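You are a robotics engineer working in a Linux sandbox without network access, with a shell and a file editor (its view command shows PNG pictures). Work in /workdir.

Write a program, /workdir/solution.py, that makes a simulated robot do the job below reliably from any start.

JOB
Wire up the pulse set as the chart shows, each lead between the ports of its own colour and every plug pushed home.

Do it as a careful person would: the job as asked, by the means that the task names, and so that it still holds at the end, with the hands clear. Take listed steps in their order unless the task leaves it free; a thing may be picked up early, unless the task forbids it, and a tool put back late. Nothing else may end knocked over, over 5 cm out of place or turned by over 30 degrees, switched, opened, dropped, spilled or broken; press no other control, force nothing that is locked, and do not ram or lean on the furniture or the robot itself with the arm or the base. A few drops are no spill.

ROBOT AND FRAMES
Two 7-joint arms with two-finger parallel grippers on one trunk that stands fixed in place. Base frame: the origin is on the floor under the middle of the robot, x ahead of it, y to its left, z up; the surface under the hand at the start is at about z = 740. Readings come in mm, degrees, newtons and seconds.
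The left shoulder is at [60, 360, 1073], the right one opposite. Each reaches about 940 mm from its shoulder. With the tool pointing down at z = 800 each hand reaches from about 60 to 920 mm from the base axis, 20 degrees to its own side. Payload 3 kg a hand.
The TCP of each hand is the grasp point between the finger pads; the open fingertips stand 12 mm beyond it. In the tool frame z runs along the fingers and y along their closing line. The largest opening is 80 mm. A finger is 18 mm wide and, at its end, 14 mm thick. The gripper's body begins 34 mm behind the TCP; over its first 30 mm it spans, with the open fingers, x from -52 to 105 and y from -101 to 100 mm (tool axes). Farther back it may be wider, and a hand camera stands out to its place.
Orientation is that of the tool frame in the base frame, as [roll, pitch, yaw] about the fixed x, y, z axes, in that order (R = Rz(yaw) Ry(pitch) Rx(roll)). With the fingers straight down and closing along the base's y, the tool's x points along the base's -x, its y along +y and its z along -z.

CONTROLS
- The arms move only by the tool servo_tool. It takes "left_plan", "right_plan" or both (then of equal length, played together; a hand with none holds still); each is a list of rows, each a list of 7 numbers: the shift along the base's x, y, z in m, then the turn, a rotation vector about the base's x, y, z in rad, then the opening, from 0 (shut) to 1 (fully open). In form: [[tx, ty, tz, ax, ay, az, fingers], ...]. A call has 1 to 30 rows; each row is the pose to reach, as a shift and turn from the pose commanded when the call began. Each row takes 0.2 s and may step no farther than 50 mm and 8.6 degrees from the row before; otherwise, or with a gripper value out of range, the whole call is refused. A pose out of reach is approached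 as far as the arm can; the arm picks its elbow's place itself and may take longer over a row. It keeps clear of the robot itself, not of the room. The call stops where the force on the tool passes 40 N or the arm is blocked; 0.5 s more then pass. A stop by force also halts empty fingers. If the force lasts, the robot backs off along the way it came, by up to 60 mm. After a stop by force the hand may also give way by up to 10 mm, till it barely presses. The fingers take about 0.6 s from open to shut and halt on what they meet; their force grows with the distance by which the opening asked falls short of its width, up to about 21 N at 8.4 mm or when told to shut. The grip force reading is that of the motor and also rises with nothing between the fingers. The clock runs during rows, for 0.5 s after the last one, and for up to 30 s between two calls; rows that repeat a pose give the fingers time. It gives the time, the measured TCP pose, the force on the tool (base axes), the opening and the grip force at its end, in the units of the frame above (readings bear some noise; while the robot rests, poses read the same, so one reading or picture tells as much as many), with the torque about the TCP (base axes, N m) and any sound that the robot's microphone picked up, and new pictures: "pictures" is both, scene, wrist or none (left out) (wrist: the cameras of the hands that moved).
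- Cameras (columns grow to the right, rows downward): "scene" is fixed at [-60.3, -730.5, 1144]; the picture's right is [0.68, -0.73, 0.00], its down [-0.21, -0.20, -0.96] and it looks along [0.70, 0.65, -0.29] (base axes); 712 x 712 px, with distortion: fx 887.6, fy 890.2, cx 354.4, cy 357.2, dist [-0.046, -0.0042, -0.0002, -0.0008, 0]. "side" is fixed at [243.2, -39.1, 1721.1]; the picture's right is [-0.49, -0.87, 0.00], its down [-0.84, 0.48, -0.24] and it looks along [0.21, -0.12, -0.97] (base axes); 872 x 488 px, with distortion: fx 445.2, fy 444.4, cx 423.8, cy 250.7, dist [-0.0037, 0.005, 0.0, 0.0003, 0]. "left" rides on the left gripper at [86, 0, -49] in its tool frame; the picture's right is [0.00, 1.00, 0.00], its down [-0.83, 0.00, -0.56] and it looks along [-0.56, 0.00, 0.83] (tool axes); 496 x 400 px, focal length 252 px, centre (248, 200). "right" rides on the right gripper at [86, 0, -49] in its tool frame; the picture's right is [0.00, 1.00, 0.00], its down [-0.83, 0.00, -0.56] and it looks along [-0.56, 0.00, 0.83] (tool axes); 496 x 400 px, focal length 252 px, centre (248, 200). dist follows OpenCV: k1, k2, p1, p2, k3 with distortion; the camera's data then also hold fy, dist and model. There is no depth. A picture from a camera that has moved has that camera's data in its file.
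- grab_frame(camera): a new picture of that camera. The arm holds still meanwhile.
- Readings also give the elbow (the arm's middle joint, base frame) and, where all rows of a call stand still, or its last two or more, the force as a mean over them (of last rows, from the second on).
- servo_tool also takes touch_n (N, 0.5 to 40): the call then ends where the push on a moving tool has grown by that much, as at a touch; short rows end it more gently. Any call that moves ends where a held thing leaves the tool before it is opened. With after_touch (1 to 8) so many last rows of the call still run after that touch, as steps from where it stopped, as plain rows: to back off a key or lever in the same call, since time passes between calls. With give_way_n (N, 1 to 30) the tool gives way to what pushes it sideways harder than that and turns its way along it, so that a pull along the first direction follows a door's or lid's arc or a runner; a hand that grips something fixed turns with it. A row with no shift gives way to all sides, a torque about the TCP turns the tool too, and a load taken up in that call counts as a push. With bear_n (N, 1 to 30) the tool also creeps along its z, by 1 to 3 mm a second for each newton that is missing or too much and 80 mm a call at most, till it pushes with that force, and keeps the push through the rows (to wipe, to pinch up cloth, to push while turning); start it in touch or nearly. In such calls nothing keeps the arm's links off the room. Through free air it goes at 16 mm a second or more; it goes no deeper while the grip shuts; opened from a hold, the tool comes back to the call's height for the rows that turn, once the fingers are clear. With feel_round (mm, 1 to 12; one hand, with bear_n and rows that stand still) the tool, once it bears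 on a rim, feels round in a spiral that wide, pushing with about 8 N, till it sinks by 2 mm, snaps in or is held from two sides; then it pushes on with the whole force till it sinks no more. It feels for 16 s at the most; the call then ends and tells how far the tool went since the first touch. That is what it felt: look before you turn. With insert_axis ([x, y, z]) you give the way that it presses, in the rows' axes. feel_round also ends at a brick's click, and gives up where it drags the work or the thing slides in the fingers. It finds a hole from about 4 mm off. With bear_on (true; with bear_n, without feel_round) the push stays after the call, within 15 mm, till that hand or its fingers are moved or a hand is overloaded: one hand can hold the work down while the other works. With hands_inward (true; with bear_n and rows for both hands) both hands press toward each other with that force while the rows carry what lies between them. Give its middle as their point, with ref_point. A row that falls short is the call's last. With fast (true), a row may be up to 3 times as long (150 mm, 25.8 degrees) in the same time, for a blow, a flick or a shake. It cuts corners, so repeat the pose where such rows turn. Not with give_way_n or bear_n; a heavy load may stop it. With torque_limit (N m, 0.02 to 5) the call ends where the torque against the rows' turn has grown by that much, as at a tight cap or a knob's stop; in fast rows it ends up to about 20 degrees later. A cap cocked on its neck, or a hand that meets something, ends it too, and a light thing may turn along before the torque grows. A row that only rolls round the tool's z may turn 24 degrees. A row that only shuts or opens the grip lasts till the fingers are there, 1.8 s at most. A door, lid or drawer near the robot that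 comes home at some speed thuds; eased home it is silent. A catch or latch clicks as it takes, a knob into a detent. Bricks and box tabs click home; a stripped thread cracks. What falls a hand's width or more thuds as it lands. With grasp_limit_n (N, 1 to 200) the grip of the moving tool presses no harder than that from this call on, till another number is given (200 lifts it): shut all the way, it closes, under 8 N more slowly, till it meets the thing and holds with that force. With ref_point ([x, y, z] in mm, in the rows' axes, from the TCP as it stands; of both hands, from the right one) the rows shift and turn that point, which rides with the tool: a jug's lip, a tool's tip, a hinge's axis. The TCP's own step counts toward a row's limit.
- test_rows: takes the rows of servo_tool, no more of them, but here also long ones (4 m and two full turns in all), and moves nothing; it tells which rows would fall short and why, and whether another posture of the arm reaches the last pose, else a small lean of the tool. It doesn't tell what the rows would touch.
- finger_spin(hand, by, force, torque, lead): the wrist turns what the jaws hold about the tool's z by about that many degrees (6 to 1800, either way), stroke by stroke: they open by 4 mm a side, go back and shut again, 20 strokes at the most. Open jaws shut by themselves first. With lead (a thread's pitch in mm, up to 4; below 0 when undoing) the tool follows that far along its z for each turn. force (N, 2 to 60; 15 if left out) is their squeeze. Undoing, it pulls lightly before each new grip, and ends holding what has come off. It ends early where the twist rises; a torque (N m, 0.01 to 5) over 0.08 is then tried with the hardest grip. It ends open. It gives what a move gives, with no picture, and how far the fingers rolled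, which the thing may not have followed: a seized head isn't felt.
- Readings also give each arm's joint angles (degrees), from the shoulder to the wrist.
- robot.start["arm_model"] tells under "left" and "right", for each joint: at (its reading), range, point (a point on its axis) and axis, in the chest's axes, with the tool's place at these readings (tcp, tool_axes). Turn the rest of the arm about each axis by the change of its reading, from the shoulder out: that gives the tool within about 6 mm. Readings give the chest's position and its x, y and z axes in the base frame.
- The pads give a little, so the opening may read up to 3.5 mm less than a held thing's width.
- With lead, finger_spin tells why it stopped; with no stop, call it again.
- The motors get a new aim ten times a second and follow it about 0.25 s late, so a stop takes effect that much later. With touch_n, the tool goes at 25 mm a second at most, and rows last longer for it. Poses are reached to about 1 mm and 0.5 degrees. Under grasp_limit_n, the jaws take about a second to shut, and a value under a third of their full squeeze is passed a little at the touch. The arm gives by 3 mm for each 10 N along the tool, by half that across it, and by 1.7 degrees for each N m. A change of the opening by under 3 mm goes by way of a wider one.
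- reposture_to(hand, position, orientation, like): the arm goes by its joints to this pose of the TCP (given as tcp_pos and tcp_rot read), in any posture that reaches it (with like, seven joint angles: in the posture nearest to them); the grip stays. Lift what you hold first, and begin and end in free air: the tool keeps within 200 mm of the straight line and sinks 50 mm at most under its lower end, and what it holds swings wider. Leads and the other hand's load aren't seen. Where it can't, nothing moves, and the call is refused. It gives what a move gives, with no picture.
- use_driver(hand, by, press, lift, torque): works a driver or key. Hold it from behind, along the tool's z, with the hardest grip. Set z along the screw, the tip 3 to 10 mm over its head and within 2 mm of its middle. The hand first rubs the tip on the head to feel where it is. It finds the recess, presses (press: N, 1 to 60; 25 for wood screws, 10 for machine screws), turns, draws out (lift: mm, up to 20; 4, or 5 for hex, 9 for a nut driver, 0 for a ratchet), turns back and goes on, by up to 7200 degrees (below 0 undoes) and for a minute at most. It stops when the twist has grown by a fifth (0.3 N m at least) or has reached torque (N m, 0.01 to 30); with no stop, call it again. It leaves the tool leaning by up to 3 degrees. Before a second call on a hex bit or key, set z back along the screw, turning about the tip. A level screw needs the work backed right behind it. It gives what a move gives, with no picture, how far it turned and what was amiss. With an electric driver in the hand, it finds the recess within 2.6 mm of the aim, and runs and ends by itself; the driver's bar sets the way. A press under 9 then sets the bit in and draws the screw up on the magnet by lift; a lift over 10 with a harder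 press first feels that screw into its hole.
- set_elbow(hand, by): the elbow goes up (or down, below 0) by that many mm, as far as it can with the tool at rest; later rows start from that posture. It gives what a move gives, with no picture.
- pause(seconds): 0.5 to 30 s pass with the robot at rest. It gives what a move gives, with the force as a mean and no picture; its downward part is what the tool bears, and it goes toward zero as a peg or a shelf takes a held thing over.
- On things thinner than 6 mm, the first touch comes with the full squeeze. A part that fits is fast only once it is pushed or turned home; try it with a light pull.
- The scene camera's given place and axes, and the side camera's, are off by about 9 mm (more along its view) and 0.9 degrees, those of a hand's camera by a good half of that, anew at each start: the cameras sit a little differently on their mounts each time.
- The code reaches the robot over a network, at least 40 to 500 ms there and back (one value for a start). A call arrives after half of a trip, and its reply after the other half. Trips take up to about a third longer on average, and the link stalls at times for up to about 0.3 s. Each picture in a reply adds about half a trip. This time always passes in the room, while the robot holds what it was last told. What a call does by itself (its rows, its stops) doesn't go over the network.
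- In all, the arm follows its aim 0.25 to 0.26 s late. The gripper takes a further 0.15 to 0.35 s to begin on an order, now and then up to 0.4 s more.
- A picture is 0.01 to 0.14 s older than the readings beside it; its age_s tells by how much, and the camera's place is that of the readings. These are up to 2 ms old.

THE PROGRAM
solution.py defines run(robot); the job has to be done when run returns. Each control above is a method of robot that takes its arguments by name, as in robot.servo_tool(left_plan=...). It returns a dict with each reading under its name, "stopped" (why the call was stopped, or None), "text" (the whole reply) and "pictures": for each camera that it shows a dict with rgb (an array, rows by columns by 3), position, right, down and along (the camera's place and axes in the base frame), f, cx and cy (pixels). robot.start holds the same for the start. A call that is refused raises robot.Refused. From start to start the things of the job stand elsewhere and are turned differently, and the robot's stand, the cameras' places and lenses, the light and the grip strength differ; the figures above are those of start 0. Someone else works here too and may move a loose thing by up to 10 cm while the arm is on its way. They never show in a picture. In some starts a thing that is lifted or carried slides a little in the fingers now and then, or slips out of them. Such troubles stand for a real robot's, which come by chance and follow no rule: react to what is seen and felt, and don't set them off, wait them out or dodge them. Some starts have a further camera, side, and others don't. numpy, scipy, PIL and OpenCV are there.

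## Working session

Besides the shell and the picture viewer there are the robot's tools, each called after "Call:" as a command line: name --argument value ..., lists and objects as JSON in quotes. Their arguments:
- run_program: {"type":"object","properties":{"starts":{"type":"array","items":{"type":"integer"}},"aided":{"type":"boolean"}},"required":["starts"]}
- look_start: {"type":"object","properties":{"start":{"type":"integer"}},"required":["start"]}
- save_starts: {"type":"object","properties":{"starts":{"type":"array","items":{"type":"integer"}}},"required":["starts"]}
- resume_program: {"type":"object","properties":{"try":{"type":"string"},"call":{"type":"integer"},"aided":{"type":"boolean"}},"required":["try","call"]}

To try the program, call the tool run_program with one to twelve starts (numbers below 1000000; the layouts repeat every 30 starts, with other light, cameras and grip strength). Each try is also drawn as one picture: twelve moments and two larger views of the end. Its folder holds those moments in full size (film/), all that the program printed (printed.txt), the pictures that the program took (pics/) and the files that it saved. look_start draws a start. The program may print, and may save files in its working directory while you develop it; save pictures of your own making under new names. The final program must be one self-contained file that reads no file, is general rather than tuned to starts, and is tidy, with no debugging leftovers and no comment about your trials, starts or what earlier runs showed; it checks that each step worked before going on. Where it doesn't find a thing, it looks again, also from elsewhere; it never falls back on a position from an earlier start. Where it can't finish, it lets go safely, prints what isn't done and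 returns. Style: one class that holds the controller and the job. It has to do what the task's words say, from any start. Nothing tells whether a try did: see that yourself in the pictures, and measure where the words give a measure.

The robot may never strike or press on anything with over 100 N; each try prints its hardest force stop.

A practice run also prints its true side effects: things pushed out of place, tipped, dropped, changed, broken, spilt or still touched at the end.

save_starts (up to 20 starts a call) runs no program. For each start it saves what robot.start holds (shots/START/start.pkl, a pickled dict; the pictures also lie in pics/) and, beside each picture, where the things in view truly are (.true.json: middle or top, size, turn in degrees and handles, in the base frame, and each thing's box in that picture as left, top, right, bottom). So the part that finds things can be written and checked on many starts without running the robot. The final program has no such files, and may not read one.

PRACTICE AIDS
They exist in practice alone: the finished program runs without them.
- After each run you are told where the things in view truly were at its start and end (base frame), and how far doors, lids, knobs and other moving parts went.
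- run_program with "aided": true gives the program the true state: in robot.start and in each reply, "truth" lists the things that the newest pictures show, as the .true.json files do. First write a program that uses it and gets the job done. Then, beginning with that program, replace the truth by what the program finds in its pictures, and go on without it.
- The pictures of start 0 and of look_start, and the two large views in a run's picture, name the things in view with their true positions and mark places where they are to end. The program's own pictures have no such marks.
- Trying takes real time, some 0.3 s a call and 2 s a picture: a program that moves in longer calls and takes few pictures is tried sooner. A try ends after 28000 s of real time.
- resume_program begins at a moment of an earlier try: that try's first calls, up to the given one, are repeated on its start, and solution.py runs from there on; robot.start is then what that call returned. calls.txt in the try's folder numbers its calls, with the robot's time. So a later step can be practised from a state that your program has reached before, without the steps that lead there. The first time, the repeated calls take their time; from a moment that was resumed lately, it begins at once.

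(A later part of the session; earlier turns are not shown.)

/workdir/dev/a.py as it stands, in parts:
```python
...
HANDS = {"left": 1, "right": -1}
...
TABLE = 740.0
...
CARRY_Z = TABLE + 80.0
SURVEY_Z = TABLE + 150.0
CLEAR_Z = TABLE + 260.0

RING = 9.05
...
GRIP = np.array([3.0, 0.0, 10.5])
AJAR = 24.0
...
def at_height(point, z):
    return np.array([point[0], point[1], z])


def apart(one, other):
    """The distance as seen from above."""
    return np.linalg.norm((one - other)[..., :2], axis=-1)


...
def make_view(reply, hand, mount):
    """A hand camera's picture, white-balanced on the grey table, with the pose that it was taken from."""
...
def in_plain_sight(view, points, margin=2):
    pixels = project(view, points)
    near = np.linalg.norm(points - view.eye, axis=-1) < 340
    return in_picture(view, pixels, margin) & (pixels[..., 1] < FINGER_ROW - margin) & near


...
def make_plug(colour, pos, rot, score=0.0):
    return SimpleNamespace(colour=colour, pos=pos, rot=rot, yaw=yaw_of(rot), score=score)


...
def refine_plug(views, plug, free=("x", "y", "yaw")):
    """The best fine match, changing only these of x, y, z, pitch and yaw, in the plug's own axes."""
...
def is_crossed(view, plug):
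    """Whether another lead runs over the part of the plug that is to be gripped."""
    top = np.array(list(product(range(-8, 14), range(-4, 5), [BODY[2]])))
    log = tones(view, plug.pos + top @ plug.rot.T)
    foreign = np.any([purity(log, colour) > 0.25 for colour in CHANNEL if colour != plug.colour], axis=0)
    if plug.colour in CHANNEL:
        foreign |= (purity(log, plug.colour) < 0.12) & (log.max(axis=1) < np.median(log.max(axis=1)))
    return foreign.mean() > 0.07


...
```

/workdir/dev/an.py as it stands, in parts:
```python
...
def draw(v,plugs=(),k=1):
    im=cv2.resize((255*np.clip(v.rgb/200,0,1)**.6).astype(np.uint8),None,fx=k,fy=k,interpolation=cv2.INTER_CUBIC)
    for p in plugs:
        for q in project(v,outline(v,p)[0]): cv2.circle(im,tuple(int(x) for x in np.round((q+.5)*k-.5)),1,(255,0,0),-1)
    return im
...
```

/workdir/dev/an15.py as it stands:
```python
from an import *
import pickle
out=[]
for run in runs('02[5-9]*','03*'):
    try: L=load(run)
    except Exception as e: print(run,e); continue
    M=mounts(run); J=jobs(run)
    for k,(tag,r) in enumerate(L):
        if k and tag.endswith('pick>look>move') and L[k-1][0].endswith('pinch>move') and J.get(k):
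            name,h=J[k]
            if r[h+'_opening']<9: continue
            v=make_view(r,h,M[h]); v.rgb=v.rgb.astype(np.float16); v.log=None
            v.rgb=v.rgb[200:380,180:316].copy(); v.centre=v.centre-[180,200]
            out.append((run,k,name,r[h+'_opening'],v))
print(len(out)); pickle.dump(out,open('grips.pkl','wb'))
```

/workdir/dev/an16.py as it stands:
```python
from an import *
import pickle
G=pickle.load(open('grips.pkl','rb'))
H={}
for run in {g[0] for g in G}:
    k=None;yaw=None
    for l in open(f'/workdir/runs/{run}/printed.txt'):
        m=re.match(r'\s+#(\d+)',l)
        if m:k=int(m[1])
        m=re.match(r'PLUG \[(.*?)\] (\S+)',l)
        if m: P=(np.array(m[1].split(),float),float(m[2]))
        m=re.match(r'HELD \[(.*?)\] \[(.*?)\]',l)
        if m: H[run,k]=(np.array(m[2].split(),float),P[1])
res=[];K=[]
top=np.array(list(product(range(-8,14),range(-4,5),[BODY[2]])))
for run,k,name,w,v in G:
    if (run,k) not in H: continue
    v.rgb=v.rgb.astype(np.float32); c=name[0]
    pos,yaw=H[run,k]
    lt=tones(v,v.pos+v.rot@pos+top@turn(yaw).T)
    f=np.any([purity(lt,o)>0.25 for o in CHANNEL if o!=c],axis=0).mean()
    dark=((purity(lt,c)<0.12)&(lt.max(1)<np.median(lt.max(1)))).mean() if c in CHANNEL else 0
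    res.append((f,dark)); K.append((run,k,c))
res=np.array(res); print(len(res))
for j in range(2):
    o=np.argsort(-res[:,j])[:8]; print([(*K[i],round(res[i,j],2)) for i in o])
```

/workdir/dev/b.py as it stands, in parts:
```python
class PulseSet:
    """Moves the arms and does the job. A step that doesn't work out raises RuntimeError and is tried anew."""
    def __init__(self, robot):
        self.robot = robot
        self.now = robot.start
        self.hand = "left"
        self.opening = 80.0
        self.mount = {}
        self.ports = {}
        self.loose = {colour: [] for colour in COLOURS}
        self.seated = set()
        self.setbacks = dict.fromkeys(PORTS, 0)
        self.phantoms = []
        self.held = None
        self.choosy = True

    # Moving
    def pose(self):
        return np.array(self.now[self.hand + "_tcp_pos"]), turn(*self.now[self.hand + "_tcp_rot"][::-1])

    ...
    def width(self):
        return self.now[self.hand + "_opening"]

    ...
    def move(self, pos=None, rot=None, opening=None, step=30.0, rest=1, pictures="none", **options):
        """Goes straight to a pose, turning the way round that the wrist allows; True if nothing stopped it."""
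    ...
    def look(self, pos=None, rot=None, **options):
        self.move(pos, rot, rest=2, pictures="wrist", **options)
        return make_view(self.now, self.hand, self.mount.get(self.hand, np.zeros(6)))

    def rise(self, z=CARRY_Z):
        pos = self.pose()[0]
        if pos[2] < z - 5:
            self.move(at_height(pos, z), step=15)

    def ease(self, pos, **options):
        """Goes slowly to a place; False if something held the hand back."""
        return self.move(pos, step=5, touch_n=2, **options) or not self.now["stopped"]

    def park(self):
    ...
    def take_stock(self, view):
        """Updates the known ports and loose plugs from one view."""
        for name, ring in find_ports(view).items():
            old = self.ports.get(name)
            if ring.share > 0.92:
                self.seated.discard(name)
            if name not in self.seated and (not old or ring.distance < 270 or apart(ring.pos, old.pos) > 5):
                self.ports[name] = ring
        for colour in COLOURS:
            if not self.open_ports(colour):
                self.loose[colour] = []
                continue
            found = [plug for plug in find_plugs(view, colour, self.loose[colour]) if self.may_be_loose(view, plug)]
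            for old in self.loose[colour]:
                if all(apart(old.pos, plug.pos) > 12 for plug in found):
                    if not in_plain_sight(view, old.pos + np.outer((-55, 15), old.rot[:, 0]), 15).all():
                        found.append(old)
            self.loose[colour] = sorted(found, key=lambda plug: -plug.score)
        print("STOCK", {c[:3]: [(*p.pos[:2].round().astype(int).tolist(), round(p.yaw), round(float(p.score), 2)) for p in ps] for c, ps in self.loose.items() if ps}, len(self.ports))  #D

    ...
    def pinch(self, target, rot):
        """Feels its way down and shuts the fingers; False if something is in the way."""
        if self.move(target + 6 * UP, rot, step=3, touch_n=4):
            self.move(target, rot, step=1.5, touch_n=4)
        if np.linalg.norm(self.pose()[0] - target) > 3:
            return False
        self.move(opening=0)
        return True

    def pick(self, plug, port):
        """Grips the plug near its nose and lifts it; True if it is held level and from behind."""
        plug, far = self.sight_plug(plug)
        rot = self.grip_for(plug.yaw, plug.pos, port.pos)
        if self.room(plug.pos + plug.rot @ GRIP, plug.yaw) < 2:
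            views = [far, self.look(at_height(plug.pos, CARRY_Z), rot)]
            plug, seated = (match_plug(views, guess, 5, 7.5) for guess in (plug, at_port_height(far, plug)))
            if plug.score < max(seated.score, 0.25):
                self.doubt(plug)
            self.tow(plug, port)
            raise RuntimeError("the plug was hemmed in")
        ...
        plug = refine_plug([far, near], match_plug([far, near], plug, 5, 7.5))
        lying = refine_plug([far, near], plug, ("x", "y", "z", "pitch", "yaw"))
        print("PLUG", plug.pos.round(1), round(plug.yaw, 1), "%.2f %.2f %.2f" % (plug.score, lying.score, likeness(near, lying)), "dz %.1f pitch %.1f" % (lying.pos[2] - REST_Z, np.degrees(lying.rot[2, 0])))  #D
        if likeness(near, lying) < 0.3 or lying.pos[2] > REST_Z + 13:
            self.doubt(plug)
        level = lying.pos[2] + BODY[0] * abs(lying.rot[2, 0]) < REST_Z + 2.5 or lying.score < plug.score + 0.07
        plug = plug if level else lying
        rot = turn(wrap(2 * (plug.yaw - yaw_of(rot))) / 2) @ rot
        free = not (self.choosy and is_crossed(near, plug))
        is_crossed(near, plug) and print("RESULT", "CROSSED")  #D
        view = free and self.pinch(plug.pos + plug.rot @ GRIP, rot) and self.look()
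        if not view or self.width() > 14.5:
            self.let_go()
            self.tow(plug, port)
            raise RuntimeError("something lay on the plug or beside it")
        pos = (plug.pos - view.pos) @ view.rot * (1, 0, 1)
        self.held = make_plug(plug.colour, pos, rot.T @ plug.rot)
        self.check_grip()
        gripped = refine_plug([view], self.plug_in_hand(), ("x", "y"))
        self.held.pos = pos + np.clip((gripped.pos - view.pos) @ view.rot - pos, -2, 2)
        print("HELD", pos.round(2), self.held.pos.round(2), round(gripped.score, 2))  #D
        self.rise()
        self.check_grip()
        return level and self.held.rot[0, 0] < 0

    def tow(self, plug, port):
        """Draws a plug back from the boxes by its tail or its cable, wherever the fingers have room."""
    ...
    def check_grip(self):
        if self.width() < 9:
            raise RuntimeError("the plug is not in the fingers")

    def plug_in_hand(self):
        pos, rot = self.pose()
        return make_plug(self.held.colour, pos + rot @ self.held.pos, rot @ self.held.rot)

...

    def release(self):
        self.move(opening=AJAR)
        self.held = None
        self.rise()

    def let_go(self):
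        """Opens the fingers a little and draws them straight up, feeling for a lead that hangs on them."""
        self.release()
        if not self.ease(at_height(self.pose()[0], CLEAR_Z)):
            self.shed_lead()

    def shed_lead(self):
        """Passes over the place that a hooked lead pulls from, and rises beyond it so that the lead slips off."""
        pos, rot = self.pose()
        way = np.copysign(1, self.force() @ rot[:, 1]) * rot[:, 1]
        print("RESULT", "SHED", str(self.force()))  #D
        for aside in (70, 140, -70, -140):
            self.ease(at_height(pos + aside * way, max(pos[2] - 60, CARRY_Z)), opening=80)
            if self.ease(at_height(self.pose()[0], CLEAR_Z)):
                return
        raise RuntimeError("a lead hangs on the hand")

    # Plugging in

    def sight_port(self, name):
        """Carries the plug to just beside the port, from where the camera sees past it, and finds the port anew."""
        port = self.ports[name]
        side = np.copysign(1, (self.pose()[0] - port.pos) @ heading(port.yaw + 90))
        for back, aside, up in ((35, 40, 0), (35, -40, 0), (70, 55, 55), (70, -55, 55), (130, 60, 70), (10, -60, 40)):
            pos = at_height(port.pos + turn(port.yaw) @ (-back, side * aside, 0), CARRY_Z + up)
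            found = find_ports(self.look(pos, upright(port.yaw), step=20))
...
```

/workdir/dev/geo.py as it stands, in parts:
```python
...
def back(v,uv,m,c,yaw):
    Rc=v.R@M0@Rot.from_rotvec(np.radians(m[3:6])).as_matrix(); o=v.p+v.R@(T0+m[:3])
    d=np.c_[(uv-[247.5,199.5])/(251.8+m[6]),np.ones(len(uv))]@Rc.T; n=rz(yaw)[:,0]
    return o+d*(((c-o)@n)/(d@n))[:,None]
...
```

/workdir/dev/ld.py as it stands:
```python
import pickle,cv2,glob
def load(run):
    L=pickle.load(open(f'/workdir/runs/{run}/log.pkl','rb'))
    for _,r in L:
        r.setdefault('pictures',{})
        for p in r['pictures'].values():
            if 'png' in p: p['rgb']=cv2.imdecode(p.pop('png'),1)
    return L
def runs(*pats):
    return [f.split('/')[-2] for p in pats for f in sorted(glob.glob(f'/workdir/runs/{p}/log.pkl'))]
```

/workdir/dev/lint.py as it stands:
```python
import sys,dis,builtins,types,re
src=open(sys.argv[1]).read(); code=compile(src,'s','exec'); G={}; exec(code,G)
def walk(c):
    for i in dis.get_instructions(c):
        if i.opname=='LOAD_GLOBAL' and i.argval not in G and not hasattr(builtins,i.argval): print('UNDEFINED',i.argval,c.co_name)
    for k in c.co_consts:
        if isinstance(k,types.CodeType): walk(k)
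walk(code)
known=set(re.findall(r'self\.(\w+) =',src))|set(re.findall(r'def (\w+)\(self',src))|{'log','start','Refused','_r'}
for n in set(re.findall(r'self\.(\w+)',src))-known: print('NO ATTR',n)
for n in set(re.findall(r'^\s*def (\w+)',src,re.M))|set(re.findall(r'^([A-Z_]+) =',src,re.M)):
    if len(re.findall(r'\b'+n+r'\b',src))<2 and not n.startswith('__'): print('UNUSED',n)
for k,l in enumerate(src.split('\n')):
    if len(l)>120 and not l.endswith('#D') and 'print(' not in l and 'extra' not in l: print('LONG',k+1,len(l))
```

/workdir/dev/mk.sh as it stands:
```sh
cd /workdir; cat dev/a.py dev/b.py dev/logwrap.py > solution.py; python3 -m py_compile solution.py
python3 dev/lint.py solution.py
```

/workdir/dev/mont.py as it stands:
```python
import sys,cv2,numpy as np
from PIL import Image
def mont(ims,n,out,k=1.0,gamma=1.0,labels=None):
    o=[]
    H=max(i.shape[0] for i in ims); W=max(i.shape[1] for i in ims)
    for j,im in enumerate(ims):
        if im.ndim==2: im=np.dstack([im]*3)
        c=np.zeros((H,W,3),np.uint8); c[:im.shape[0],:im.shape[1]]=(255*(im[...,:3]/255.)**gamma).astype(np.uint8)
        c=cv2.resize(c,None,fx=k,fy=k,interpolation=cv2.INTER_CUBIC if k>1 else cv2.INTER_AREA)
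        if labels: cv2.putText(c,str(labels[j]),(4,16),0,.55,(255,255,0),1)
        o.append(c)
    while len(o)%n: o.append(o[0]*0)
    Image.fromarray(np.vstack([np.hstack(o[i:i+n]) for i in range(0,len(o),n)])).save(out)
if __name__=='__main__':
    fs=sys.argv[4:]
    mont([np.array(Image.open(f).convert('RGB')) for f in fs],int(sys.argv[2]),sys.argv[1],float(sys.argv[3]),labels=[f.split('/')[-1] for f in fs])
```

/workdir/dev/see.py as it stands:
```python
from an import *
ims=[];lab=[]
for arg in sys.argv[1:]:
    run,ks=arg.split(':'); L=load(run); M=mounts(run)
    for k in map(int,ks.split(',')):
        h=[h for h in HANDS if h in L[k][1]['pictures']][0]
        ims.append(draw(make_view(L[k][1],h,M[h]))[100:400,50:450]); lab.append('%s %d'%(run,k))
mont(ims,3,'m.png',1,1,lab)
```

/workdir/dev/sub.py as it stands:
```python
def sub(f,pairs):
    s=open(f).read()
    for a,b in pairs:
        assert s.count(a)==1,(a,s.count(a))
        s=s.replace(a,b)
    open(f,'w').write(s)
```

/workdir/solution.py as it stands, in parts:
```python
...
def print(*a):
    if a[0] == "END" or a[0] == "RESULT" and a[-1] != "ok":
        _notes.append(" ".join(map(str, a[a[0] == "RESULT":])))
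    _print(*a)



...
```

```bash
cd /workdir; awk '/CONNECT/{c=$0} /#29[01] /{print c; print}' runs/030_start8/printed.txt | cut -c1-170; cat > dev/e2.py <<'E'


def run(robot):
    job = PulseSet(robot)
    job.hand = min(HANDS, key=lambda h: robot.start[h + "_tcp_pos"][2])
    job.opening = 24
    pos, rot = job.pose()
    origin = np.array([630, 182, 0.0]) if pos[1] > 110 else np.array(ORIGIN8)
    job.release()
    job.look()
    job.look(opening=80)
    way = np.sign((origin - pos) @ rot[:, 1]) * rot[:, 1]
    for beyond in (0, 40, 80):
        job.look(at_height(origin + beyond * way, CARRY_Z), step=5)
    job.look(at_height(job.pose()[0], SURVEY_Z), step=5)
E
```

```text
CONNECT ('blue', 'controller') left [534. -79. 746.] -26 [622.   9. 766.] 1
   #290 put_down>move>move 665.8 l [546.3, 9.6, 763.2] [180.0, 4.0, -179.7] F [-0.2, -0.7, -0.8] o 12.4 {'touch_n': 3}
CONNECT ('blue', 'controller') left [534. -79. 746.] -26 [622.   9. 766.] 1
   #291 put_down>move>move 667.8 l [545.9, 7.6, 757.7] [180.0, 4.0, -179.7] F [-0.6, 0.4, -0.2] o 12.4 {'touch_n': 2}
```

```bash
cd /workdir; sed -i 's/ORIGIN8/[536, -80, 0.0]/' dev/e2.py; cat dev/a.py dev/b.py dev/e2.py dev/logwrap.py > solution.py
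```

```text
(no output)
```

Call:
resume_program --try "035_start3012" --call 268

```text
start 3012: the program ran to its end; ended at 722 s after 8 calls; force stops 0; side effects: none; picture: runs/036_start3012/film.png
truly, at the start (base frame, mm): black lead middle [526.0, 154.0, 743.0]; black plug middle [610.0, 95.0, 746.0], turned -99.0 degrees; black plug middle [624.0, 186.0, 746.0], turned -99.0 degrees; blue lead middle [457.0, 119.0, 742.0]; blue plug middle [602.0, -9.0, 746.0], turned -91.0 degrees; blue plug middle [608.0, 240.0, 746.0], turned -91.0 degrees; orange lead middle [464.0, -165.0, 742.0]; orange plug middle [611.0, -40.0, 746.0], turned -90.0 degrees; orange plug middle [612.0, -289.0, 746.0], turned -90.0 degrees; green lead middle [524.0, -156.0, 743.0]; green plug middle [629.0, -141.0, 746.0], turned -108.0 degrees; green plug middle [600.0, -229.0, 746.0], turned -108.0 degrees; orange palm pad middle [759.0, -310.0, 770.0], turned -100.0 degrees; tone speaker middle [780.0, -182.0, 765.0], turned -99.0 degrees; yellow peg middle [470.0, 391.0, 761.0], turned 90.0 degrees; blue peg middle [430.0, 391.0, 761.0], turned 90.0 degrees
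truly, at the end (base frame, mm): black lead middle [584.0, 86.0, 754.0]; black plug middle [674.0, 47.0, 766.0], turned -90.0 degrees; black plug middle [676.0, 128.0, 767.0], turned -87.0 degrees; blue lead middle [563.0, 92.0, 758.0]; blue plug middle [676.0, 1.0, 766.0], turned -91.0 degrees; blue plug middle [704.0, 227.0, 766.0], turned -51.0 degrees; orange lead middle [531.0, -163.0, 749.0]; orange plug middle [676.0, -45.0, 766.0], turned -91.0 degrees; orange plug middle [684.0, -294.0, 766.0], turned -101.0 degrees; green lead middle [608.0, -141.0, 754.0]; green plug middle [675.0, -90.0, 766.0], turned -91.0 degrees; green plug middle [724.0, -173.0, 766.0], turned -99.0 degrees; blue palm pad middle [765.0, 277.0, 770.0], turned -50.0 degrees; battery pack middle [752.0, 133.0, 763.0], turned -86.0 degrees; yellow peg middle [470.0, 391.0, 761.0], turned 90.0 degrees; bear body middle [658.0, 454.0, 754.0], turned -82.0 degrees
```

Call:
resume_program --try "030_start8" --call 291

```text
start 8: the program ran to its end; ended at 688 s after 8 calls; force stops 0; side effects: none; picture: runs/037_start8/film.png
truly, at the start (base frame, mm): black lead middle [434.0, 152.0, 743.0]; black plug middle [520.0, 95.0, 746.0], turned -97.0 degrees; black plug middle [531.0, 188.0, 746.0], turned -97.0 degrees; blue lead middle [324.0, 130.0, 743.0]; blue plug middle [464.0, -4.0, 746.0], turned -92.0 degrees; blue plug middle [480.0, 244.0, 746.0], turned -94.0 degrees; orange lead middle [371.0, -76.0, 742.0]; orange plug middle [560.0, -34.0, 746.0], turned -118.0 degrees; orange plug middle [444.0, -254.0, 746.0], turned -118.0 degrees; green lead middle [440.0, -162.0, 743.0]; green plug middle [520.0, -93.0, 746.0], turned -76.0 degrees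; green plug middle [543.0, -183.0, 746.0], turned -76.0 degrees; orange palm pad middle [660.0, -289.0, 770.0], turned -96.0 degrees; tone speaker middle [659.0, -179.0, 765.0], turned -98.0 degrees; blue palm pad middle [667.0, 266.0, 770.0], turned -85.0 degrees; battery pack middle [675.0, 144.0, 763.0], turned -87.0 degrees
truly, at the end (base frame, mm): black lead middle [517.0, 106.0, 754.0]; black plug middle [615.0, 78.0, 766.0], turned -98.0 degrees; black plug middle [601.0, 140.0, 766.0], turned -87.0 degrees; blue lead middle [424.0, 125.0, 746.0]; blue plug middle [544.0, 7.0, 747.0], turned -87.0 degrees; blue plug middle [595.0, 261.0, 766.0], turned -86.0 degrees; orange lead middle [459.0, -123.0, 746.0]; orange plug middle [581.0, -54.0, 746.0], turned -125.0 degrees; orange plug middle [583.0, -281.0, 766.0], turned -95.0 degrees; green lead middle [550.0, -70.0, 801.0]; green plug middle [596.0, -59.0, 766.0], turned -98.0 degrees; green plug middle [610.0, -147.0, 766.0], turned -117.0 degrees; tone speaker middle [663.0, -173.0, 765.0], turned -117.0 degrees; orange palm pad middle [662.0, -289.0, 770.0], turned -96.0 degrees; pulse controller middle [675.0, -1.0, 765.0], turned -99.0 degrees; battery pack middle [677.0, 144.0, 763.0], turned -87.0 degrees
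```

```bash
cd /workdir/dev; cat > see2.py <<'E'
from an import *
ims=[];lab=[]
for run in sys.argv[1:]:
    for k,(t,r) in enumerate(load(run)):
        for h in HANDS:
            if k and h in r['pictures']: ims.append(draw(make_view(r,h,np.zeros(6)))[130:]); lab.append('%s %d'%(run,k))
mont(ims,3,'m.png',.85,1,lab)
E
python3 see2.py 036_start3012 037_start8; grep -h '#' ../runs/03[67]_*/printed.txt | cut -c1-130
```

```text
   #1 run>release>move 703.6 l [679.6, 129.8, 774.8] [-179.8, 3.1, -177.0] F [-0.79, -0.31, 0.62] o 24.0 
   #2 release>rise>move 705.2 l [679.3, 129.8, 819.6] [-179.7, 3.1, -177.0] F [-0.7, 0.6, -1.2] o 24.1 
   #3 run>look>move 706.4 l [679.2, 129.8, 819.5] [-179.7, 3.1, -177.0] F [-0.23, 0.62, -1.06] o 24.1 {'pictures': 'wrist'}
   #4 run>look>move 708.6 l [679.3, 129.6, 819.9] [-179.6, 3.1, -177.0] F [-0.13, -0.02, -0.05] o 80.0 {'pictures': 'wrist'}
   #5 run>look>move 712.6 l [629.9, 181.3, 821.2] [-179.6, 3.1, -177.0] F [-0.04, 0.07, 0.09] o 80.0 {'pictures': 'wrist'}
   #6 run>look>move 715.4 l [627.7, 223.4, 820.1] [-179.6, 3.1, -177.0] F [0.04, 0.4, 0.38] o 80.0 {'pictures': 'wrist'}
   #7 run>look>move 718.0 l [626.1, 260.3, 819.0] [-179.6, 3.1, -177.0] F [0.1, 0.06, 0.12] o 80.0 {'pictures': 'wrist'}
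   #8 run>look>move 722.1 l [625.9, 261.2, 889.9] [-179.6, 3.1, -177.0] F [-0.23, -0.16, 0.24] o 80.0 {'pictures': 'wrist'}
   #1 run>release>move 669.0 l [545.8, 7.5, 757.8] [-180.0, 4.0, -179.7] F [-0.2, 0.05, 0.03] o 24.2 
   #2 release>rise>move 670.7 l [546.6, 9.3, 820.3] [-180.0, 4.0, -179.7] F [0.5, -0.3, -1.0] o 24.3 
   #3 run>look>move 671.9 l [546.6, 9.2, 820.1] [-180.0, 4.0, -179.7] F [-0.07, -0.54, -0.06] o 24.3 {'pictures': 'wrist'}
   #4 run>look>move 674.1 l [546.6, 9.2, 820.1] [-180.0, 4.0, -179.7] F [0.17, 0.04, -0.11] o 80.1 {'pictures': 'wrist'}
   #5 run>look>move 678.7 l [535.7, -81.8, 819.8] [-180.0, 4.0, -179.7] F [-0.4, -0.19, 0.22] o 80.1 {'pictures': 'wrist'}
   #6 run>look>move 681.3 l [536.0, -119.7, 820.4] [-180.0, 4.0, -179.7] F [0.01, 0.24, 0.1] o 80.1 {'pictures': 'wrist'}
   #7 run>look>move 684.2 l [536.3, -160.2, 819.6] [-180.0, 4.0, -179.7] F [-0.15, -0.09, -0.16] o 80.1 {'pictures': 'wrist'}
   #8 run>look>move 688.2 l [536.9, -159.9, 889.6] [-180.0, 4.0, -179.7] F [-0.21, -0.36, 0.17] o 80.1 {'pictures': 'wrist'}
```

View /workdir/dev/m.png

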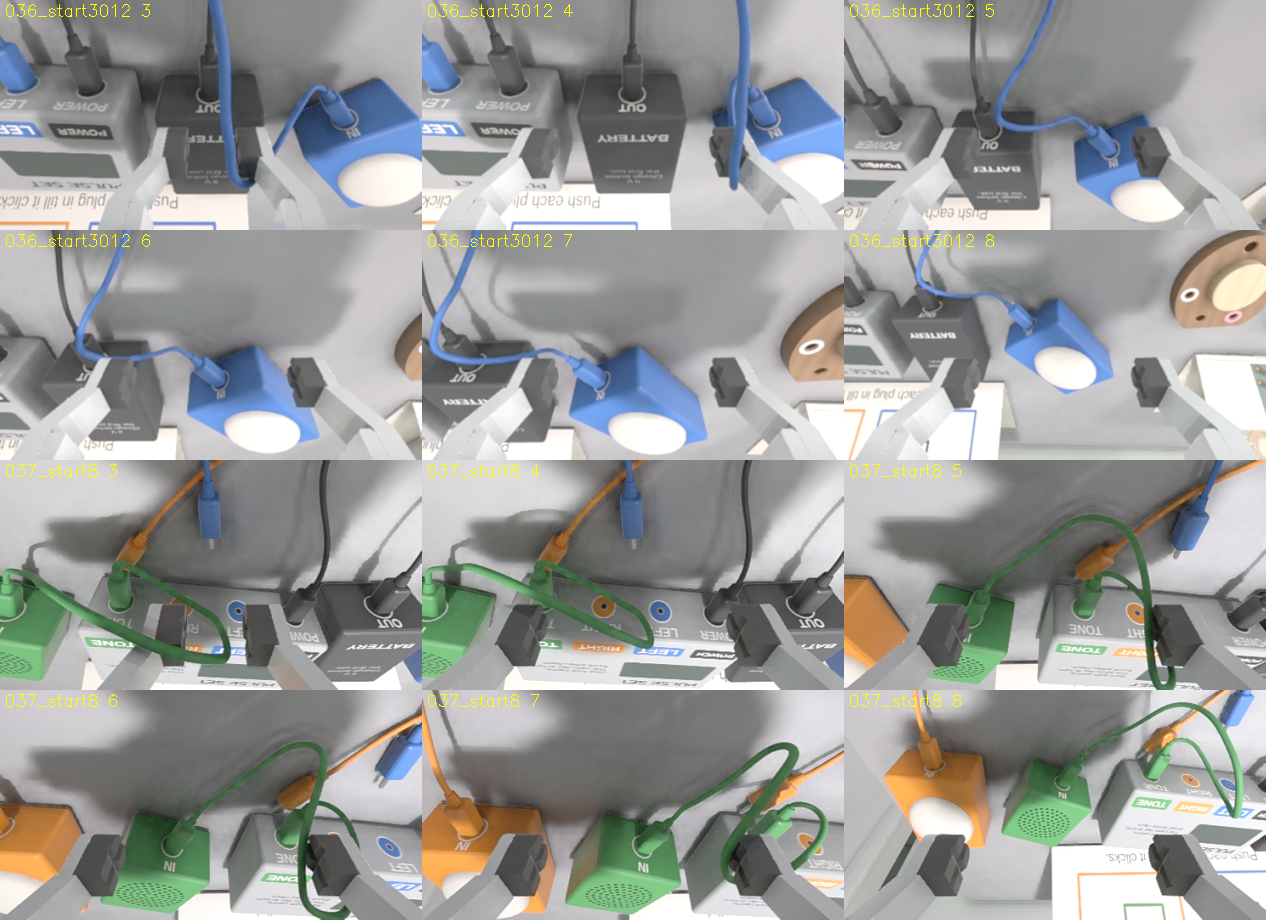

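```bash
cd /workdir/dev; grep -n "pictures\|CONNECT\|RESULT\|HELD\|FAULT" ../runs/030_start8/printed.txt | awk -F'#' '{print}' | cut -c1-140 | sed -n '/#24[0-9]/,/#29[2-9]/p' | head -40
```

```text
380:   #241 look>move>move 562.8 l [563.7, 296.7, 820.6] [-179.7, 0.0, -175.2] F [0.11, -0.17, -0.14] o 12.3 {'pictures': 'wrist'}
382:   #243 look>move>move 568.0 l [550.9, 256.0, 778.1] [179.9, 4.0, -175.5] F [0.11, -0.05, -0.58] o 12.3 {'pictures': 'wrist', 'touch_n':
384:   #244 look>move>move 569.6 l [561.7, 257.7, 778.1] [179.9, 4.0, -175.5] F [-0.22, 0.08, -0.17] o 12.3 {'pictures': 'wrist', 'touch_n':
413:RESULT ('blue', 'box') ok
414:   #260 look>move>move 600.1 l [539.9, 87.9, 887.3] [179.7, -7.9, -179.9] F [-0.1, -0.37, -0.18] o 80.0 {'pictures': 'wrist'}
416:RESULT INJECT drop_port
417:CONNECT ('blue', 'controller') left [535. -76. 746.] -20 [622.   9. 766.] 1
418:   #261 look>move>move 605.2 l [544.6, -31.2, 821.7] [-180.0, 0.1, 160.1] F [0.45, -0.4, -0.23] o 24.4 {'pictures': 'wrist'}
420:   #263 look>move>move 609.3 l [539.6, -77.8, 789.2] [-180.0, 4.0, 160.6] F [0.08, 0.02, 0.02] o 24.4 {'pictures': 'wrist', 'touch_n': 4
425:   #267 look>move>move 616.6 l [537.7, -78.6, 758.2] [180.0, 4.0, 161.1] F [-0.17, 0.1, 1.08] o 12.4 {'pictures': 'wrist'}
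426:HELD [ 4.25  0.   11.43] [ 4.88  0.83 11.39] 0.37
428:   #269 look>move>move 620.2 l [588.0, -33.1, 820.1] [-179.8, 0.3, -179.0] F [-0.14, 0.09, -0.24] o 12.4 {'pictures': 'wrist'}
432:   #273 look>move>move 629.4 l [568.3, 9.0, 779.1] [179.9, 4.2, -179.8] F [-0.09, 0.15, -0.24] o 0.0 {'pictures': 'wrist', 'touch_n': 4}
434:RESULT ('blue', 'controller') the plug is not in the fingers
437:   #276 look>move>move 634.7 l [615.9, 72.3, 891.0] [-179.9, -7.8, 179.7] F [0.23, 0.36, 0.12] o 80.0 {'pictures': 'wrist'}
439:CONNECT ('blue', 'controller') left [534. -79. 746.] -26 [622.   9. 766.] 1
440:   #277 look>move>move 639.9 l [549.2, -37.0, 817.7] [179.9, 0.1, 154.6] F [-0.04, -0.3, -0.39] o 24.4 {'pictures': 'wrist'}
442:   #279 look>move>move 644.0 l [536.5, -78.6, 790.3] [-180.0, 3.7, 154.7] F [-0.04, 0.05, -0.05] o 24.5 {'pictures': 'wrist', 'touch_n':
447:   #283 look>move>move 651.1 l [536.4, -81.5, 757.0] [180.0, 4.1, 154.7] F [0.65, 0.48, 0.32] o 12.5 {'pictures': 'wrist'}
448:HELD [ 5.13  0.   10.16] [ 5.21  0.52 10.15] 0.22
450:   #285 look>move>move 654.8 l [589.8, -31.1, 820.3] [180.0, -0.1, -178.9] F [-1.0, -1.47, -1.18] o 12.4 {'pictures': 'wrist'}
452:   #287 look>move>move 660.0 l [569.5, 9.1, 775.8] [180.0, 4.0, -179.7] F [0.22, -0.4, -0.02] o 12.4 {'pictures': 'wrist', 'touch_n': 4}
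455:RESULT ('blue', 'controller') the port is not clear in front of the plug
462:   #294 look>move>move 673.3 l [613.2, 67.6, 890.1] [179.8, -8.2, 179.9] F [-1.67, -3.87, -3.98] o 80.1 {'pictures': 'wrist'}
```

```bash
cd /workdir/dev; sed -i "s/tag.endswith('pick>look>move') and L\[k-1\]\[0\].endswith('pinch>move')/'pick>look>move' in tag and 'pinch>move' in L[k-1][0]/" an15.py; export OMP_NUM_THREADS=1; python3 an15.py; python3 an16.py; python3 see.py 030_start8:263,267,269,279,283,285
```

```text
487
487
[('031_start38', 205, 'blue', 0.34), ('030_start8', 283, 'blue', 0.33), ('025_start8', 204, 'blue', 0.33), ('035_start3012', 252, 'black', 0.29), ('030_start8', 267, 'blue', 0.14), ('030_start3', 298, 'black', 0.01), ('034_start3003', 174, 'black', 0.01), ('035_start3020', 54, 'blue', 0.0)]
[('030_start8', 283, 'blue', 0.27), ('030_start8', 267, 'blue', 0.19), ('031_start38', 205, 'blue', 0.1), ('025_start8', 204, 'blue', 0.07), ('025_start15', 179, 'blue', 0.04), ('034_start3003', 121, 'green', 0.01), ('035_start3006', 106, 'green', 0.01), ('035_start3006', 188, 'orange', 0.01)]
```

View /workdir/dev/m.png

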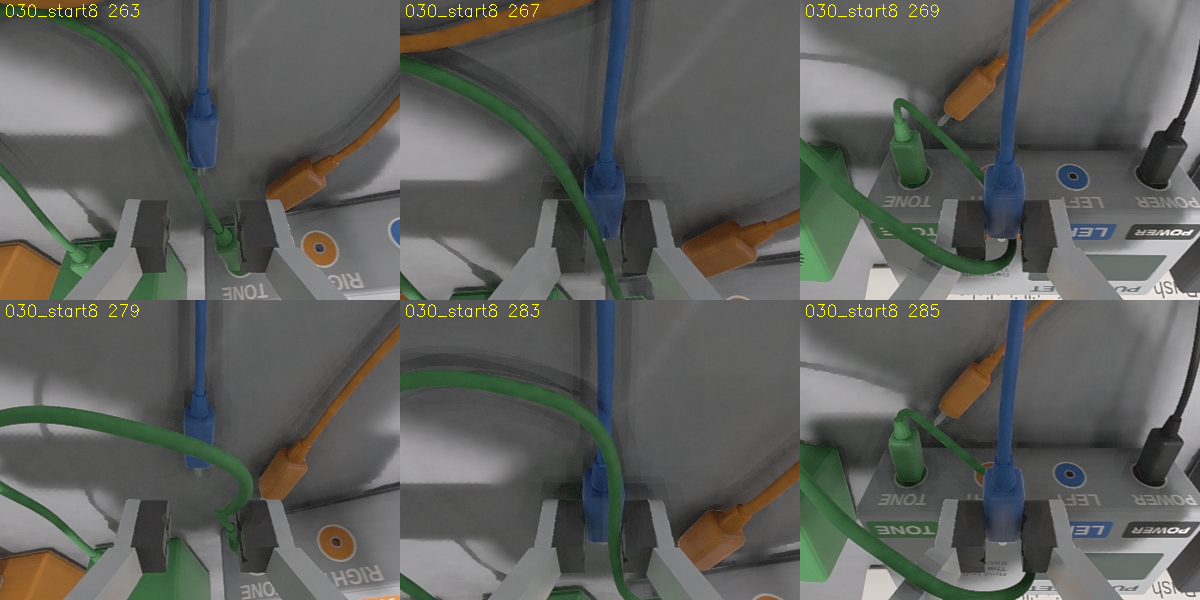

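```bash
cd /workdir/dev; cp a.py a_035.py; cp b.py b_035.py; python3 - <<'E'
from sub import sub
sub('a.py',[('CLEAR_Z = TABLE + 260.0\n',''),
('"""Whether another lead runs over the part of the plug that is to be gripped."""','"""Whether another lead runs over the gripped part of the plug."""')])
s=open('b.py').read()
old=s[s.index('    def release(self):'):s.index('    # Plugging in')]
sub('b.py',[(old,'''    def let_go(self):
        """Opens the fingers and takes them back to above where they shut, so that a lead caught there slips off."""
        self.move(opening=AJAR)
        self.rise()
        if self.shut_at is not None:
            self.ease(at_height(self.shut_at, CARRY_Z), opening=80)
        self.held = self.shut_at = None

'''),
('        self.held = None\n        self.choosy','        self.held = None\n        self.shut_at = None\n        self.choosy'),
('        self.move(opening=0)\n        return True','        self.move(opening=0)\n        self.shut_at = target\n        return True'),
('''        free = not (self.choosy and is_crossed(near, plug))
        is_crossed(near, plug) and print("RESULT", "CROSSED")  #D
        view = free and self.pinch(plug.pos + plug.rot @ GRIP, rot) and self.look()
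        if not view or self.width() > 14.5:
            self.let_go()
            self.tow(plug, port)
            raise RuntimeError("something lay on the plug or beside it")
        pos = (plug.pos - view.pos) @ view.rot * (1, 0, 1)
        self.held = make_plug(plug.colour, pos, rot.T @ plug.rot)
        self.check_grip()
        gripped = refine_plug([view], self.plug_in_hand(), ("x", "y"))
        self.held.pos = pos + np.clip((gripped.pos - view.pos) @ view.rot - pos, -2, 2)
        print("HELD", pos.round(2), self.held.pos.round(2), round(gripped.score, 2))  #D
        self.rise()
''','''        if not self.take_hold(plug, rot):
            self.let_go()
            self.tow(plug, port)
            raise RuntimeError("something lay on the plug or beside it")
        self.rise()
'''),
('''    def pick(self, plug, port):
        """Grips the plug near its nose and lifts it; True if it is held level and from behind."""
''','''    def take_hold(self, plug, rot):
        """Grips the plug near its nose and sees how it sits; False if the fingers can't have it by itself."""
        if not self.pinch(plug.pos + plug.rot @ GRIP, rot):
            return False
        view = self.look()
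        self.check_grip()
        pos = (plug.pos - view.pos) @ view.rot * (1, 0, 1)
        self.held = make_plug(plug.colour, pos, rot.T @ plug.rot)
        gripped = refine_plug([view], self.plug_in_hand(), ("x", "y"))
        self.held.pos = pos + np.clip((gripped.pos - view.pos) @ view.rot - pos, -2, 2)
        print("HELD", pos.round(2), self.held.pos.round(2), round(gripped.score, 2))  #D
        is_crossed(view, self.plug_in_hand()) and print("RESULT", "CROSSED")  #D
        return self.width() < 14.5 and not (self.choosy and is_crossed(view, self.plug_in_hand()))

    def pick(self, plug, port):
        """Measures the plug from close by and lifts it; True if it is held level and from behind."""
'''),
('''            self.release()
        for colour, end''','''            self.let_go()
        for colour, end'''),
('''    def ease(self, pos, **options):
        """Goes slowly to a place; False if something held the hand back."""
        return self.move(pos, step=5, touch_n=2, **options) or not self.now["stopped"]
''','''    def ease(self, pos, **options):
        """Goes slowly toward a place, as long as nothing holds the hand back."""
        self.move(pos, step=5, touch_n=2, **options)
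'''),
('''                if all(apart(old.pos, plug.pos) > 12 for plug in found):
                    if not in_plain_sight(view, old.pos + np.outer((-55, 15), old.rot[:, 0]), 15).all():
                        found.append(old)
''','''                same = [plug for plug in found if apart(old.pos, plug.pos) < 12]
                if same:
                    same[0].score = max(same[0].score, (same[0].score + 3 * old.score) / 4)
                elif not in_plain_sight(view, old.pos + np.outer((-55, 15), old.rot[:, 0]), 15).all():
                    found.append(old)
''')])
E
sh mk.sh; grep -n "release\|shed\|CLEAR" ../solution.py
```

```text
1:"""Wires up the pulse set: four leads, eight plugs, each pushed in till it clicks.
```

```bash
cd /workdir/dev; sed -i 's|max(same\[0\].score, (same\[0\].score + 3 \* old.score) / 4)|max(same[0].score, 0.95 * old.score)|' b.py; sh mk.sh; grep -n "0.95 \* old" b.py
```

```text
144:                    same[0].score = max(same[0].score, 0.95 * old.score)
```

Call:
run_program --starts '[3012,3008,3004,3019,3022,3023,3024,3025,3026,3027,3028,3029]'

```text
start 3012: the program ran to its end; ended at 603 s after 255 calls; force stops 0; side effects: none; picture: runs/038_start3012/film.png
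truly, at the start (base frame, mm): black lead middle [526.0, 154.0, 743.0]; black plug middle [610.0, 95.0, 746.0], turned -99.0 degrees; black plug middle [624.0, 186.0, 746.0], turned -99.0 degrees; blue lead middle [457.0, 119.0, 742.0]; blue plug middle [602.0, -9.0, 746.0], turned -91.0 degrees; blue plug middle [608.0, 240.0, 746.0], turned -91.0 degrees; orange lead middle [464.0, -165.0, 742.0]; orange plug middle [611.0, -40.0, 746.0], turned -90.0 degrees; orange plug middle [612.0, -289.0, 746.0], turned -90.0 degrees; green lead middle [524.0, -156.0, 743.0]; green plug middle [629.0, -141.0, 746.0], turned -108.0 degrees; green plug middle [600.0, -229.0, 746.0], turned -108.0 degrees; orange palm pad middle [759.0, -310.0, 770.0], turned -100.0 degrees; tone speaker middle [780.0, -182.0, 765.0], turned -99.0 degrees; yellow peg middle [470.0, 391.0, 761.0], turned 90.0 degrees; blue peg middle [430.0, 391.0, 761.0], turned 90.0 degrees
truly, at the end (base frame, mm): black lead middle [583.0, 88.0, 754.0]; black plug middle [675.0, 48.0, 766.0], turned -91.0 degrees; black plug middle [674.0, 130.0, 767.0], turned -87.0 degrees; blue lead middle [543.0, 97.0, 749.0]; blue plug middle [676.0, 3.0, 766.0], turned -92.0 degrees; blue plug middle [704.0, 228.0, 766.0], turned -51.0 degrees; orange lead middle [531.0, -169.0, 749.0]; orange plug middle [675.0, -43.0, 766.0], turned -92.0 degrees; orange plug middle [683.0, -296.0, 766.0], turned -100.0 degrees; green lead middle [610.0, -142.0, 754.0]; green plug middle [673.0, -89.0, 766.0], turned -92.0 degrees; green plug middle [728.0, -174.0, 766.0], turned -98.0 degrees; pink peg middle [430.0, 463.0, 761.0], turned 90.0 degrees; green peg middle [430.0, 499.0, 761.0], turned 90.0 degrees; orange peg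 middle [430.0, 427.0, 761.0], turned 90.0 degrees; red peg middle [470.0, 463.0, 761.0], turned 90.0 degrees
                                                                                                                                                                                                                                                                                                                                                                                                                                                                                                                                                                                                                                                                                                                                                                                                                                                                                                                                                                                                                                                                                                                                                                                                                                                                                                                                                                                                                                                                                                                                                                                                                                                                                                                                                                                                                                                                                                                                                                                                                                                                                                                                                                                                                                                                                                                                                                                  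                                                                                                                                        
('orange', 'controller') something lay on the plug or beside it; END 8 1

start 3008: the program ran to its end; ended at 611 s after 261 calls; force stops 0; side effects: none; picture: runs/038_start3008/film.png
truly, at the start (base frame, mm): black lead middle [434.0, 152.0, 743.0]; black plug middle [520.0, 95.0, 746.0], turned -97.0 degrees; black plug middle [531.0, 188.0, 746.0], turned -97.0 degrees; blue lead middle [324.0, 129.0, 743.0]; blue plug middle [464.0, -5.0, 746.0], turned -92.0 degrees; blue plug middle [480.0, 244.0, 746.0], turned -94.0 degrees; orange lead middle [371.0, -76.0, 742.0]; orange plug middle [560.0, -34.0, 746.0], turned -118.0 degrees; orange plug middle [444.0, -254.0, 746.0], turned -118.0 degrees; green lead middle [440.0, -162.0, 743.0]; green plug middle [520.0, -93.0, 746.0], turned -76.0 degrees; green plug middle [543.0, -184.0, 746.0], turned -76.0 degrees; blue palm pad middle [667.0, 265.0, 770.0], turned -85.0 degrees; battery pack middle [675.0, 144.0, 763.0], turned -87.0 degrees; orange palm pad middle [660.0, -289.0, 770.0], turned -96.0 degrees; tone speaker middle [659.0, -179.0, 765.0], turned -98.0 degrees
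truly, at the end (base frame, mm): black lead middle [511.0, 93.0, 754.0]; black plug middle [603.0, 52.0, 766.0], turned -87.0 degrees; black plug middle [601.0, 141.0, 767.0], turned -87.0 degrees; blue lead middle [451.0, 124.0, 749.0]; blue plug middle [607.0, 7.0, 766.0], turned -88.0 degrees; blue plug middle [591.0, 259.0, 766.0], turned -85.0 degrees; orange lead middle [453.0, -132.0, 748.0]; orange plug middle [609.0, -39.0, 766.0], turned -88.0 degrees; orange plug middle [583.0, -281.0, 766.0], turned -96.0 degrees; green lead middle [513.0, -122.0, 754.0]; green plug middle [611.0, -85.0, 766.0], turned -88.0 degrees; green plug middle [603.0, -171.0, 766.0], turned -98.0 degrees; red peg middle [370.0, 463.0, 761.0], turned 90.0 degrees; purple peg middle [370.0, 499.0, 761.0], turned 90.0 degrees; white peg middle [370.0, 427.0, 761.0], turned 90.0 degrees; bear arm middle [443.0, 450.0, 748.0], turned -86.0 degrees
                                                                                                                                                                                                                                                                                                                                                                                                                                                                                                                                                                                                                                                                                                                                                                                                                                                                                                                                                                                                                                                                                                                                                                                                                                                                                                                                                                                                                                                                                                              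                                                                                                                                                                                                                                                                                                                                                                                                                                                                                                                                                                                                                                                                                                                                                                                                                                                                                                                                                                                                     
CROSSED; ('blue', 'controller') something lay on the plug or beside it; END 8 1

start 3004: the program ran to its end; ended at 709 s after 278 calls; force stops 0; side effects: none; picture: runs/038_start3004/film.png
truly, at the start (base frame, mm): black lead middle [363.0, 151.0, 743.0]; black plug middle [453.0, 101.0, 746.0], turned -92.0 degrees; black plug middle [457.0, 194.0, 746.0], turned -92.0 degrees; blue lead middle [317.0, 129.0, 743.0]; blue plug middle [495.0, 57.0, 746.0], turned -79.0 degrees; blue plug middle [421.0, 292.0, 746.0], turned -72.0 degrees; orange lead middle [313.0, -101.0, 743.0]; orange plug middle [473.0, 4.0, 746.0], turned -94.0 degrees; orange plug middle [446.0, -242.0, 746.0], turned -97.0 degrees; green lead middle [299.0, 23.0, 745.0]; green plug middle [391.0, 71.0,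 746.0], turned -92.0 degrees; green plug middle [396.0, -23.0, 746.0], turned -90.0 degrees; orange palm pad middle [654.0, -255.0, 770.0], turned -96.0 degrees; tone speaker middle [618.0, -136.0, 765.0], turned -94.0 degrees; blue palm pad middle [615.0, 302.0, 770.0], turned -90.0 degrees; battery pack middle [589.0, 196.0, 763.0], turned -80.0 degrees
truly, at the end (base frame, mm): black lead middle [439.0, 127.0, 752.0]; black plug middle [542.0, 96.0, 765.0], turned -92.0 degrees; black plug middle [514.0, 184.0, 766.0], turned -80.0 degrees; blue lead middle [395.0, 154.0, 749.0]; blue plug middle [542.0, 50.0, 766.0], turned -92.0 degrees; blue plug middle [537.0, 302.0, 766.0], turned -90.0 degrees; orange lead middle [417.0, -100.0, 749.0]; orange plug middle [540.0, 4.0, 766.0], turned -93.0 degrees; orange plug middle [578.0, -247.0, 766.0], turned -96.0 degrees; green lead middle [457.0, -90.0, 753.0]; green plug middle [538.0, -42.0, 766.0], turned -93.0 degrees; green plug middle [563.0, -132.0, 766.0], turned -94.0 degrees; bear arm middle [393.0, 500.0, 748.0], turned -86.0 degrees; white peg middle [320.0, 477.0, 761.0], turned 90.0 degrees; red peg middle [320.0, 513.0, 761.0], turned 90.0 degrees; yellow peg middle [320.0, 441.0, 761.0], turned 90.0 degrees
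                                                                                                                                                                                                                                                                                                                                                                                                                                                                                                                                                                                                                                                                                                                                                                                                                                                                                                                                                                                                                                                                                                                                                                                                                                                                                                                                                                                                                                                                                                                                                                                                                                                                                                                                                                                                                                                                                                                                                                                                                                                                                                                                                                                                                                                                                                                                                                                                                                                                                             
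('blue', 'controller') the plug was hemmed in; ('blue', 'controller') the plug was hemmed in; END 8 2

start 3019: the program ran to its end; ended at 685 s after 256 calls; force stops 0; side effects: none; picture: runs/038_start3019/film.png
truly, at the start (base frame, mm): black lead middle [314.0, 133.0, 743.0]; black plug middle [399.0, 74.0, 746.0], turned -98.0 degrees; black plug middle [412.0, 166.0, 746.0], turned -98.0 degrees; blue lead middle [323.0, 149.0, 742.0]; blue plug middle [496.0, 62.0, 746.0], turned -77.0 degrees; blue plug middle [438.0, 304.0, 746.0], turned -77.0 degrees; orange lead middle [294.0, -120.0, 742.0]; orange plug middle [420.0, 26.0, 746.0], turned -81.0 degrees; orange plug middle [460.0, -219.0, 746.0], turned -81.0 degrees; green lead middle [381.0, -71.0, 743.0]; green plug middle [486.0, -57.0, 746.0], turned -109.0 degrees; green plug middle [456.0, -145.0, 746.0], turned -109.0 degrees; battery pack middle [600.0, 197.0, 763.0], turned -90.0 degrees; blue palm pad middle [660.0, 331.0, 770.0], turned -67.0 degrees; orange palm pad middle [626.0, -242.0, 770.0], turned -92.0 degrees; tone speaker middle [637.0, -132.0, 765.0], turned -108.0 degrees
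truly, at the end (base frame, mm): black lead middle [437.0, 148.0, 754.0]; black plug middle [530.0, 101.0, 766.0], turned -90.0 degrees; black plug middle [525.0, 197.0, 766.0], turned -90.0 degrees; blue lead middle [416.0, 166.0, 749.0]; blue plug middle [532.0, 55.0, 766.0], turned -90.0 degrees; blue plug middle [591.0, 301.0, 766.0], turned -67.0 degrees; orange lead middle [392.0, -117.0, 749.0]; orange plug middle [532.0, 9.0, 766.0], turned -90.0 degrees; orange plug middle [548.0, -239.0, 766.0], turned -92.0 degrees; green lead middle [467.0, -82.0, 754.0]; green plug middle [532.0, -37.0, 766.0], turned -90.0 degrees; green plug middle [583.0, -115.0, 766.0], turned -108.0 degrees; bear arm middle [393.0, 500.0, 748.0], turned -86.0 degrees; white peg middle [320.0, 477.0, 761.0], turned 90.0 degrees; red peg middle [320.0, 513.0, 761.0], turned 90.0 degrees; yellow peg middle [320.0, 441.0, 761.0], turned 90.0 degrees
                                                                                                                                                                                                                                                                                                                                                                                                                                                                                                                                                                                                                                                                                                                                                                                                                                                                                                                                                                                                                                                                                                                                                                                                                                                                                                                                                                                                                                                                                                             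                                                                                                                                                                                                                                                                                                                                                                                                                                                                                                                                                                                                                                                                                                                                                                                                                                                                                                                                                                                                             
('orange', 'controller') something lay on the plug or beside it; END 8 1

start 3022: the program ran to its end; ended at 602 s after 242 calls; force stops 0; side effects: none; picture: runs/038_start3022/film.png
truly, at the start (base frame, mm): black lead middle [353.0, -56.0, 743.0]; black plug middle [455.0, -70.0, 746.0], turned -71.0 degrees; black plug middle [425.0, 18.0, 746.0], turned -71.0 degrees; blue lead middle [429.0, 111.0, 743.0]; blue plug middle [543.0, -18.0, 746.0], turned -105.0 degrees; blue plug middle [606.0, 223.0, 746.0], turned -105.0 degrees; orange lead middle [363.0, -243.0, 742.0]; orange plug middle [502.0, -108.0, 746.0], turned -86.0 degrees; orange plug middle [519.0, -357.0, 746.0], turned -86.0 degrees; green lead middle [412.0, -193.0, 743.0]; green plug middle [509.0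, -152.0, 746.0], turned -93.0 degrees; green plug middle [504.0, -245.0, 746.0], turned -93.0 degrees; orange palm pad middle [690.0, -343.0, 770.0], turned -86.0 degrees; tone speaker middle [656.0, -236.0, 765.0], turned -92.0 degrees; battery pack middle [670.0, 96.0, 763.0], turned -85.0 degrees; blue palm pad middle [739.0, 220.0, 770.0], turned -76.0 degrees
truly, at the end (base frame, mm): black lead middle [509.0, 33.0, 754.0]; black plug middle [601.0, 6.0, 766.0], turned -87.0 degrees; black plug middle [595.0, 88.0, 766.0], turned -85.0 degrees; blue lead middle [485.0, 90.0, 749.0]; blue plug middle [605.0, -39.0, 766.0], turned -89.0 degrees; blue plug middle [663.0, 200.0, 766.0], turned -76.0 degrees; orange lead middle [465.0, -231.0, 749.0]; orange plug middle [606.0, -85.0, 766.0], turned -89.0 degrees; orange plug middle [615.0, -347.0, 766.0], turned -86.0 degrees; green lead middle [512.0, -181.0, 753.0]; green plug middle [607.0, -131.0, 766.0], turned -89.0 degrees; green plug middle [604.0, -233.0, 766.0], turned -92.0 degrees; red peg middle [370.0, 413.0, 761.0], turned 90.0 degrees; white peg middle [370.0, 377.0, 761.0], turned 90.0 degrees; bear arm middle [443.0, 400.0, 748.0], turned -86.0 degrees; peg block middle [350.0, 395.0, 748.0], turned -90.0 degrees
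                                                                                                                                                                                                                                                                                                                                                                                                                                                                                                                                                                                                                                                                                                                                                                                                                                                                                                                                                                                                                                                                                                                                                                                                                                                                                                                                                                                                                                                                                                                                                                                                                                                                                                                                                                                                                                                                                                                                                                                                                                                                                                                                                                                                                                                                                                                                                                                                                                                                                                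                                                                                           
END 8 0

start 3023: the program ran to its end; ended at 564 s after 236 calls; force stops 0; side effects: none; picture: runs/038_start3023/film.png
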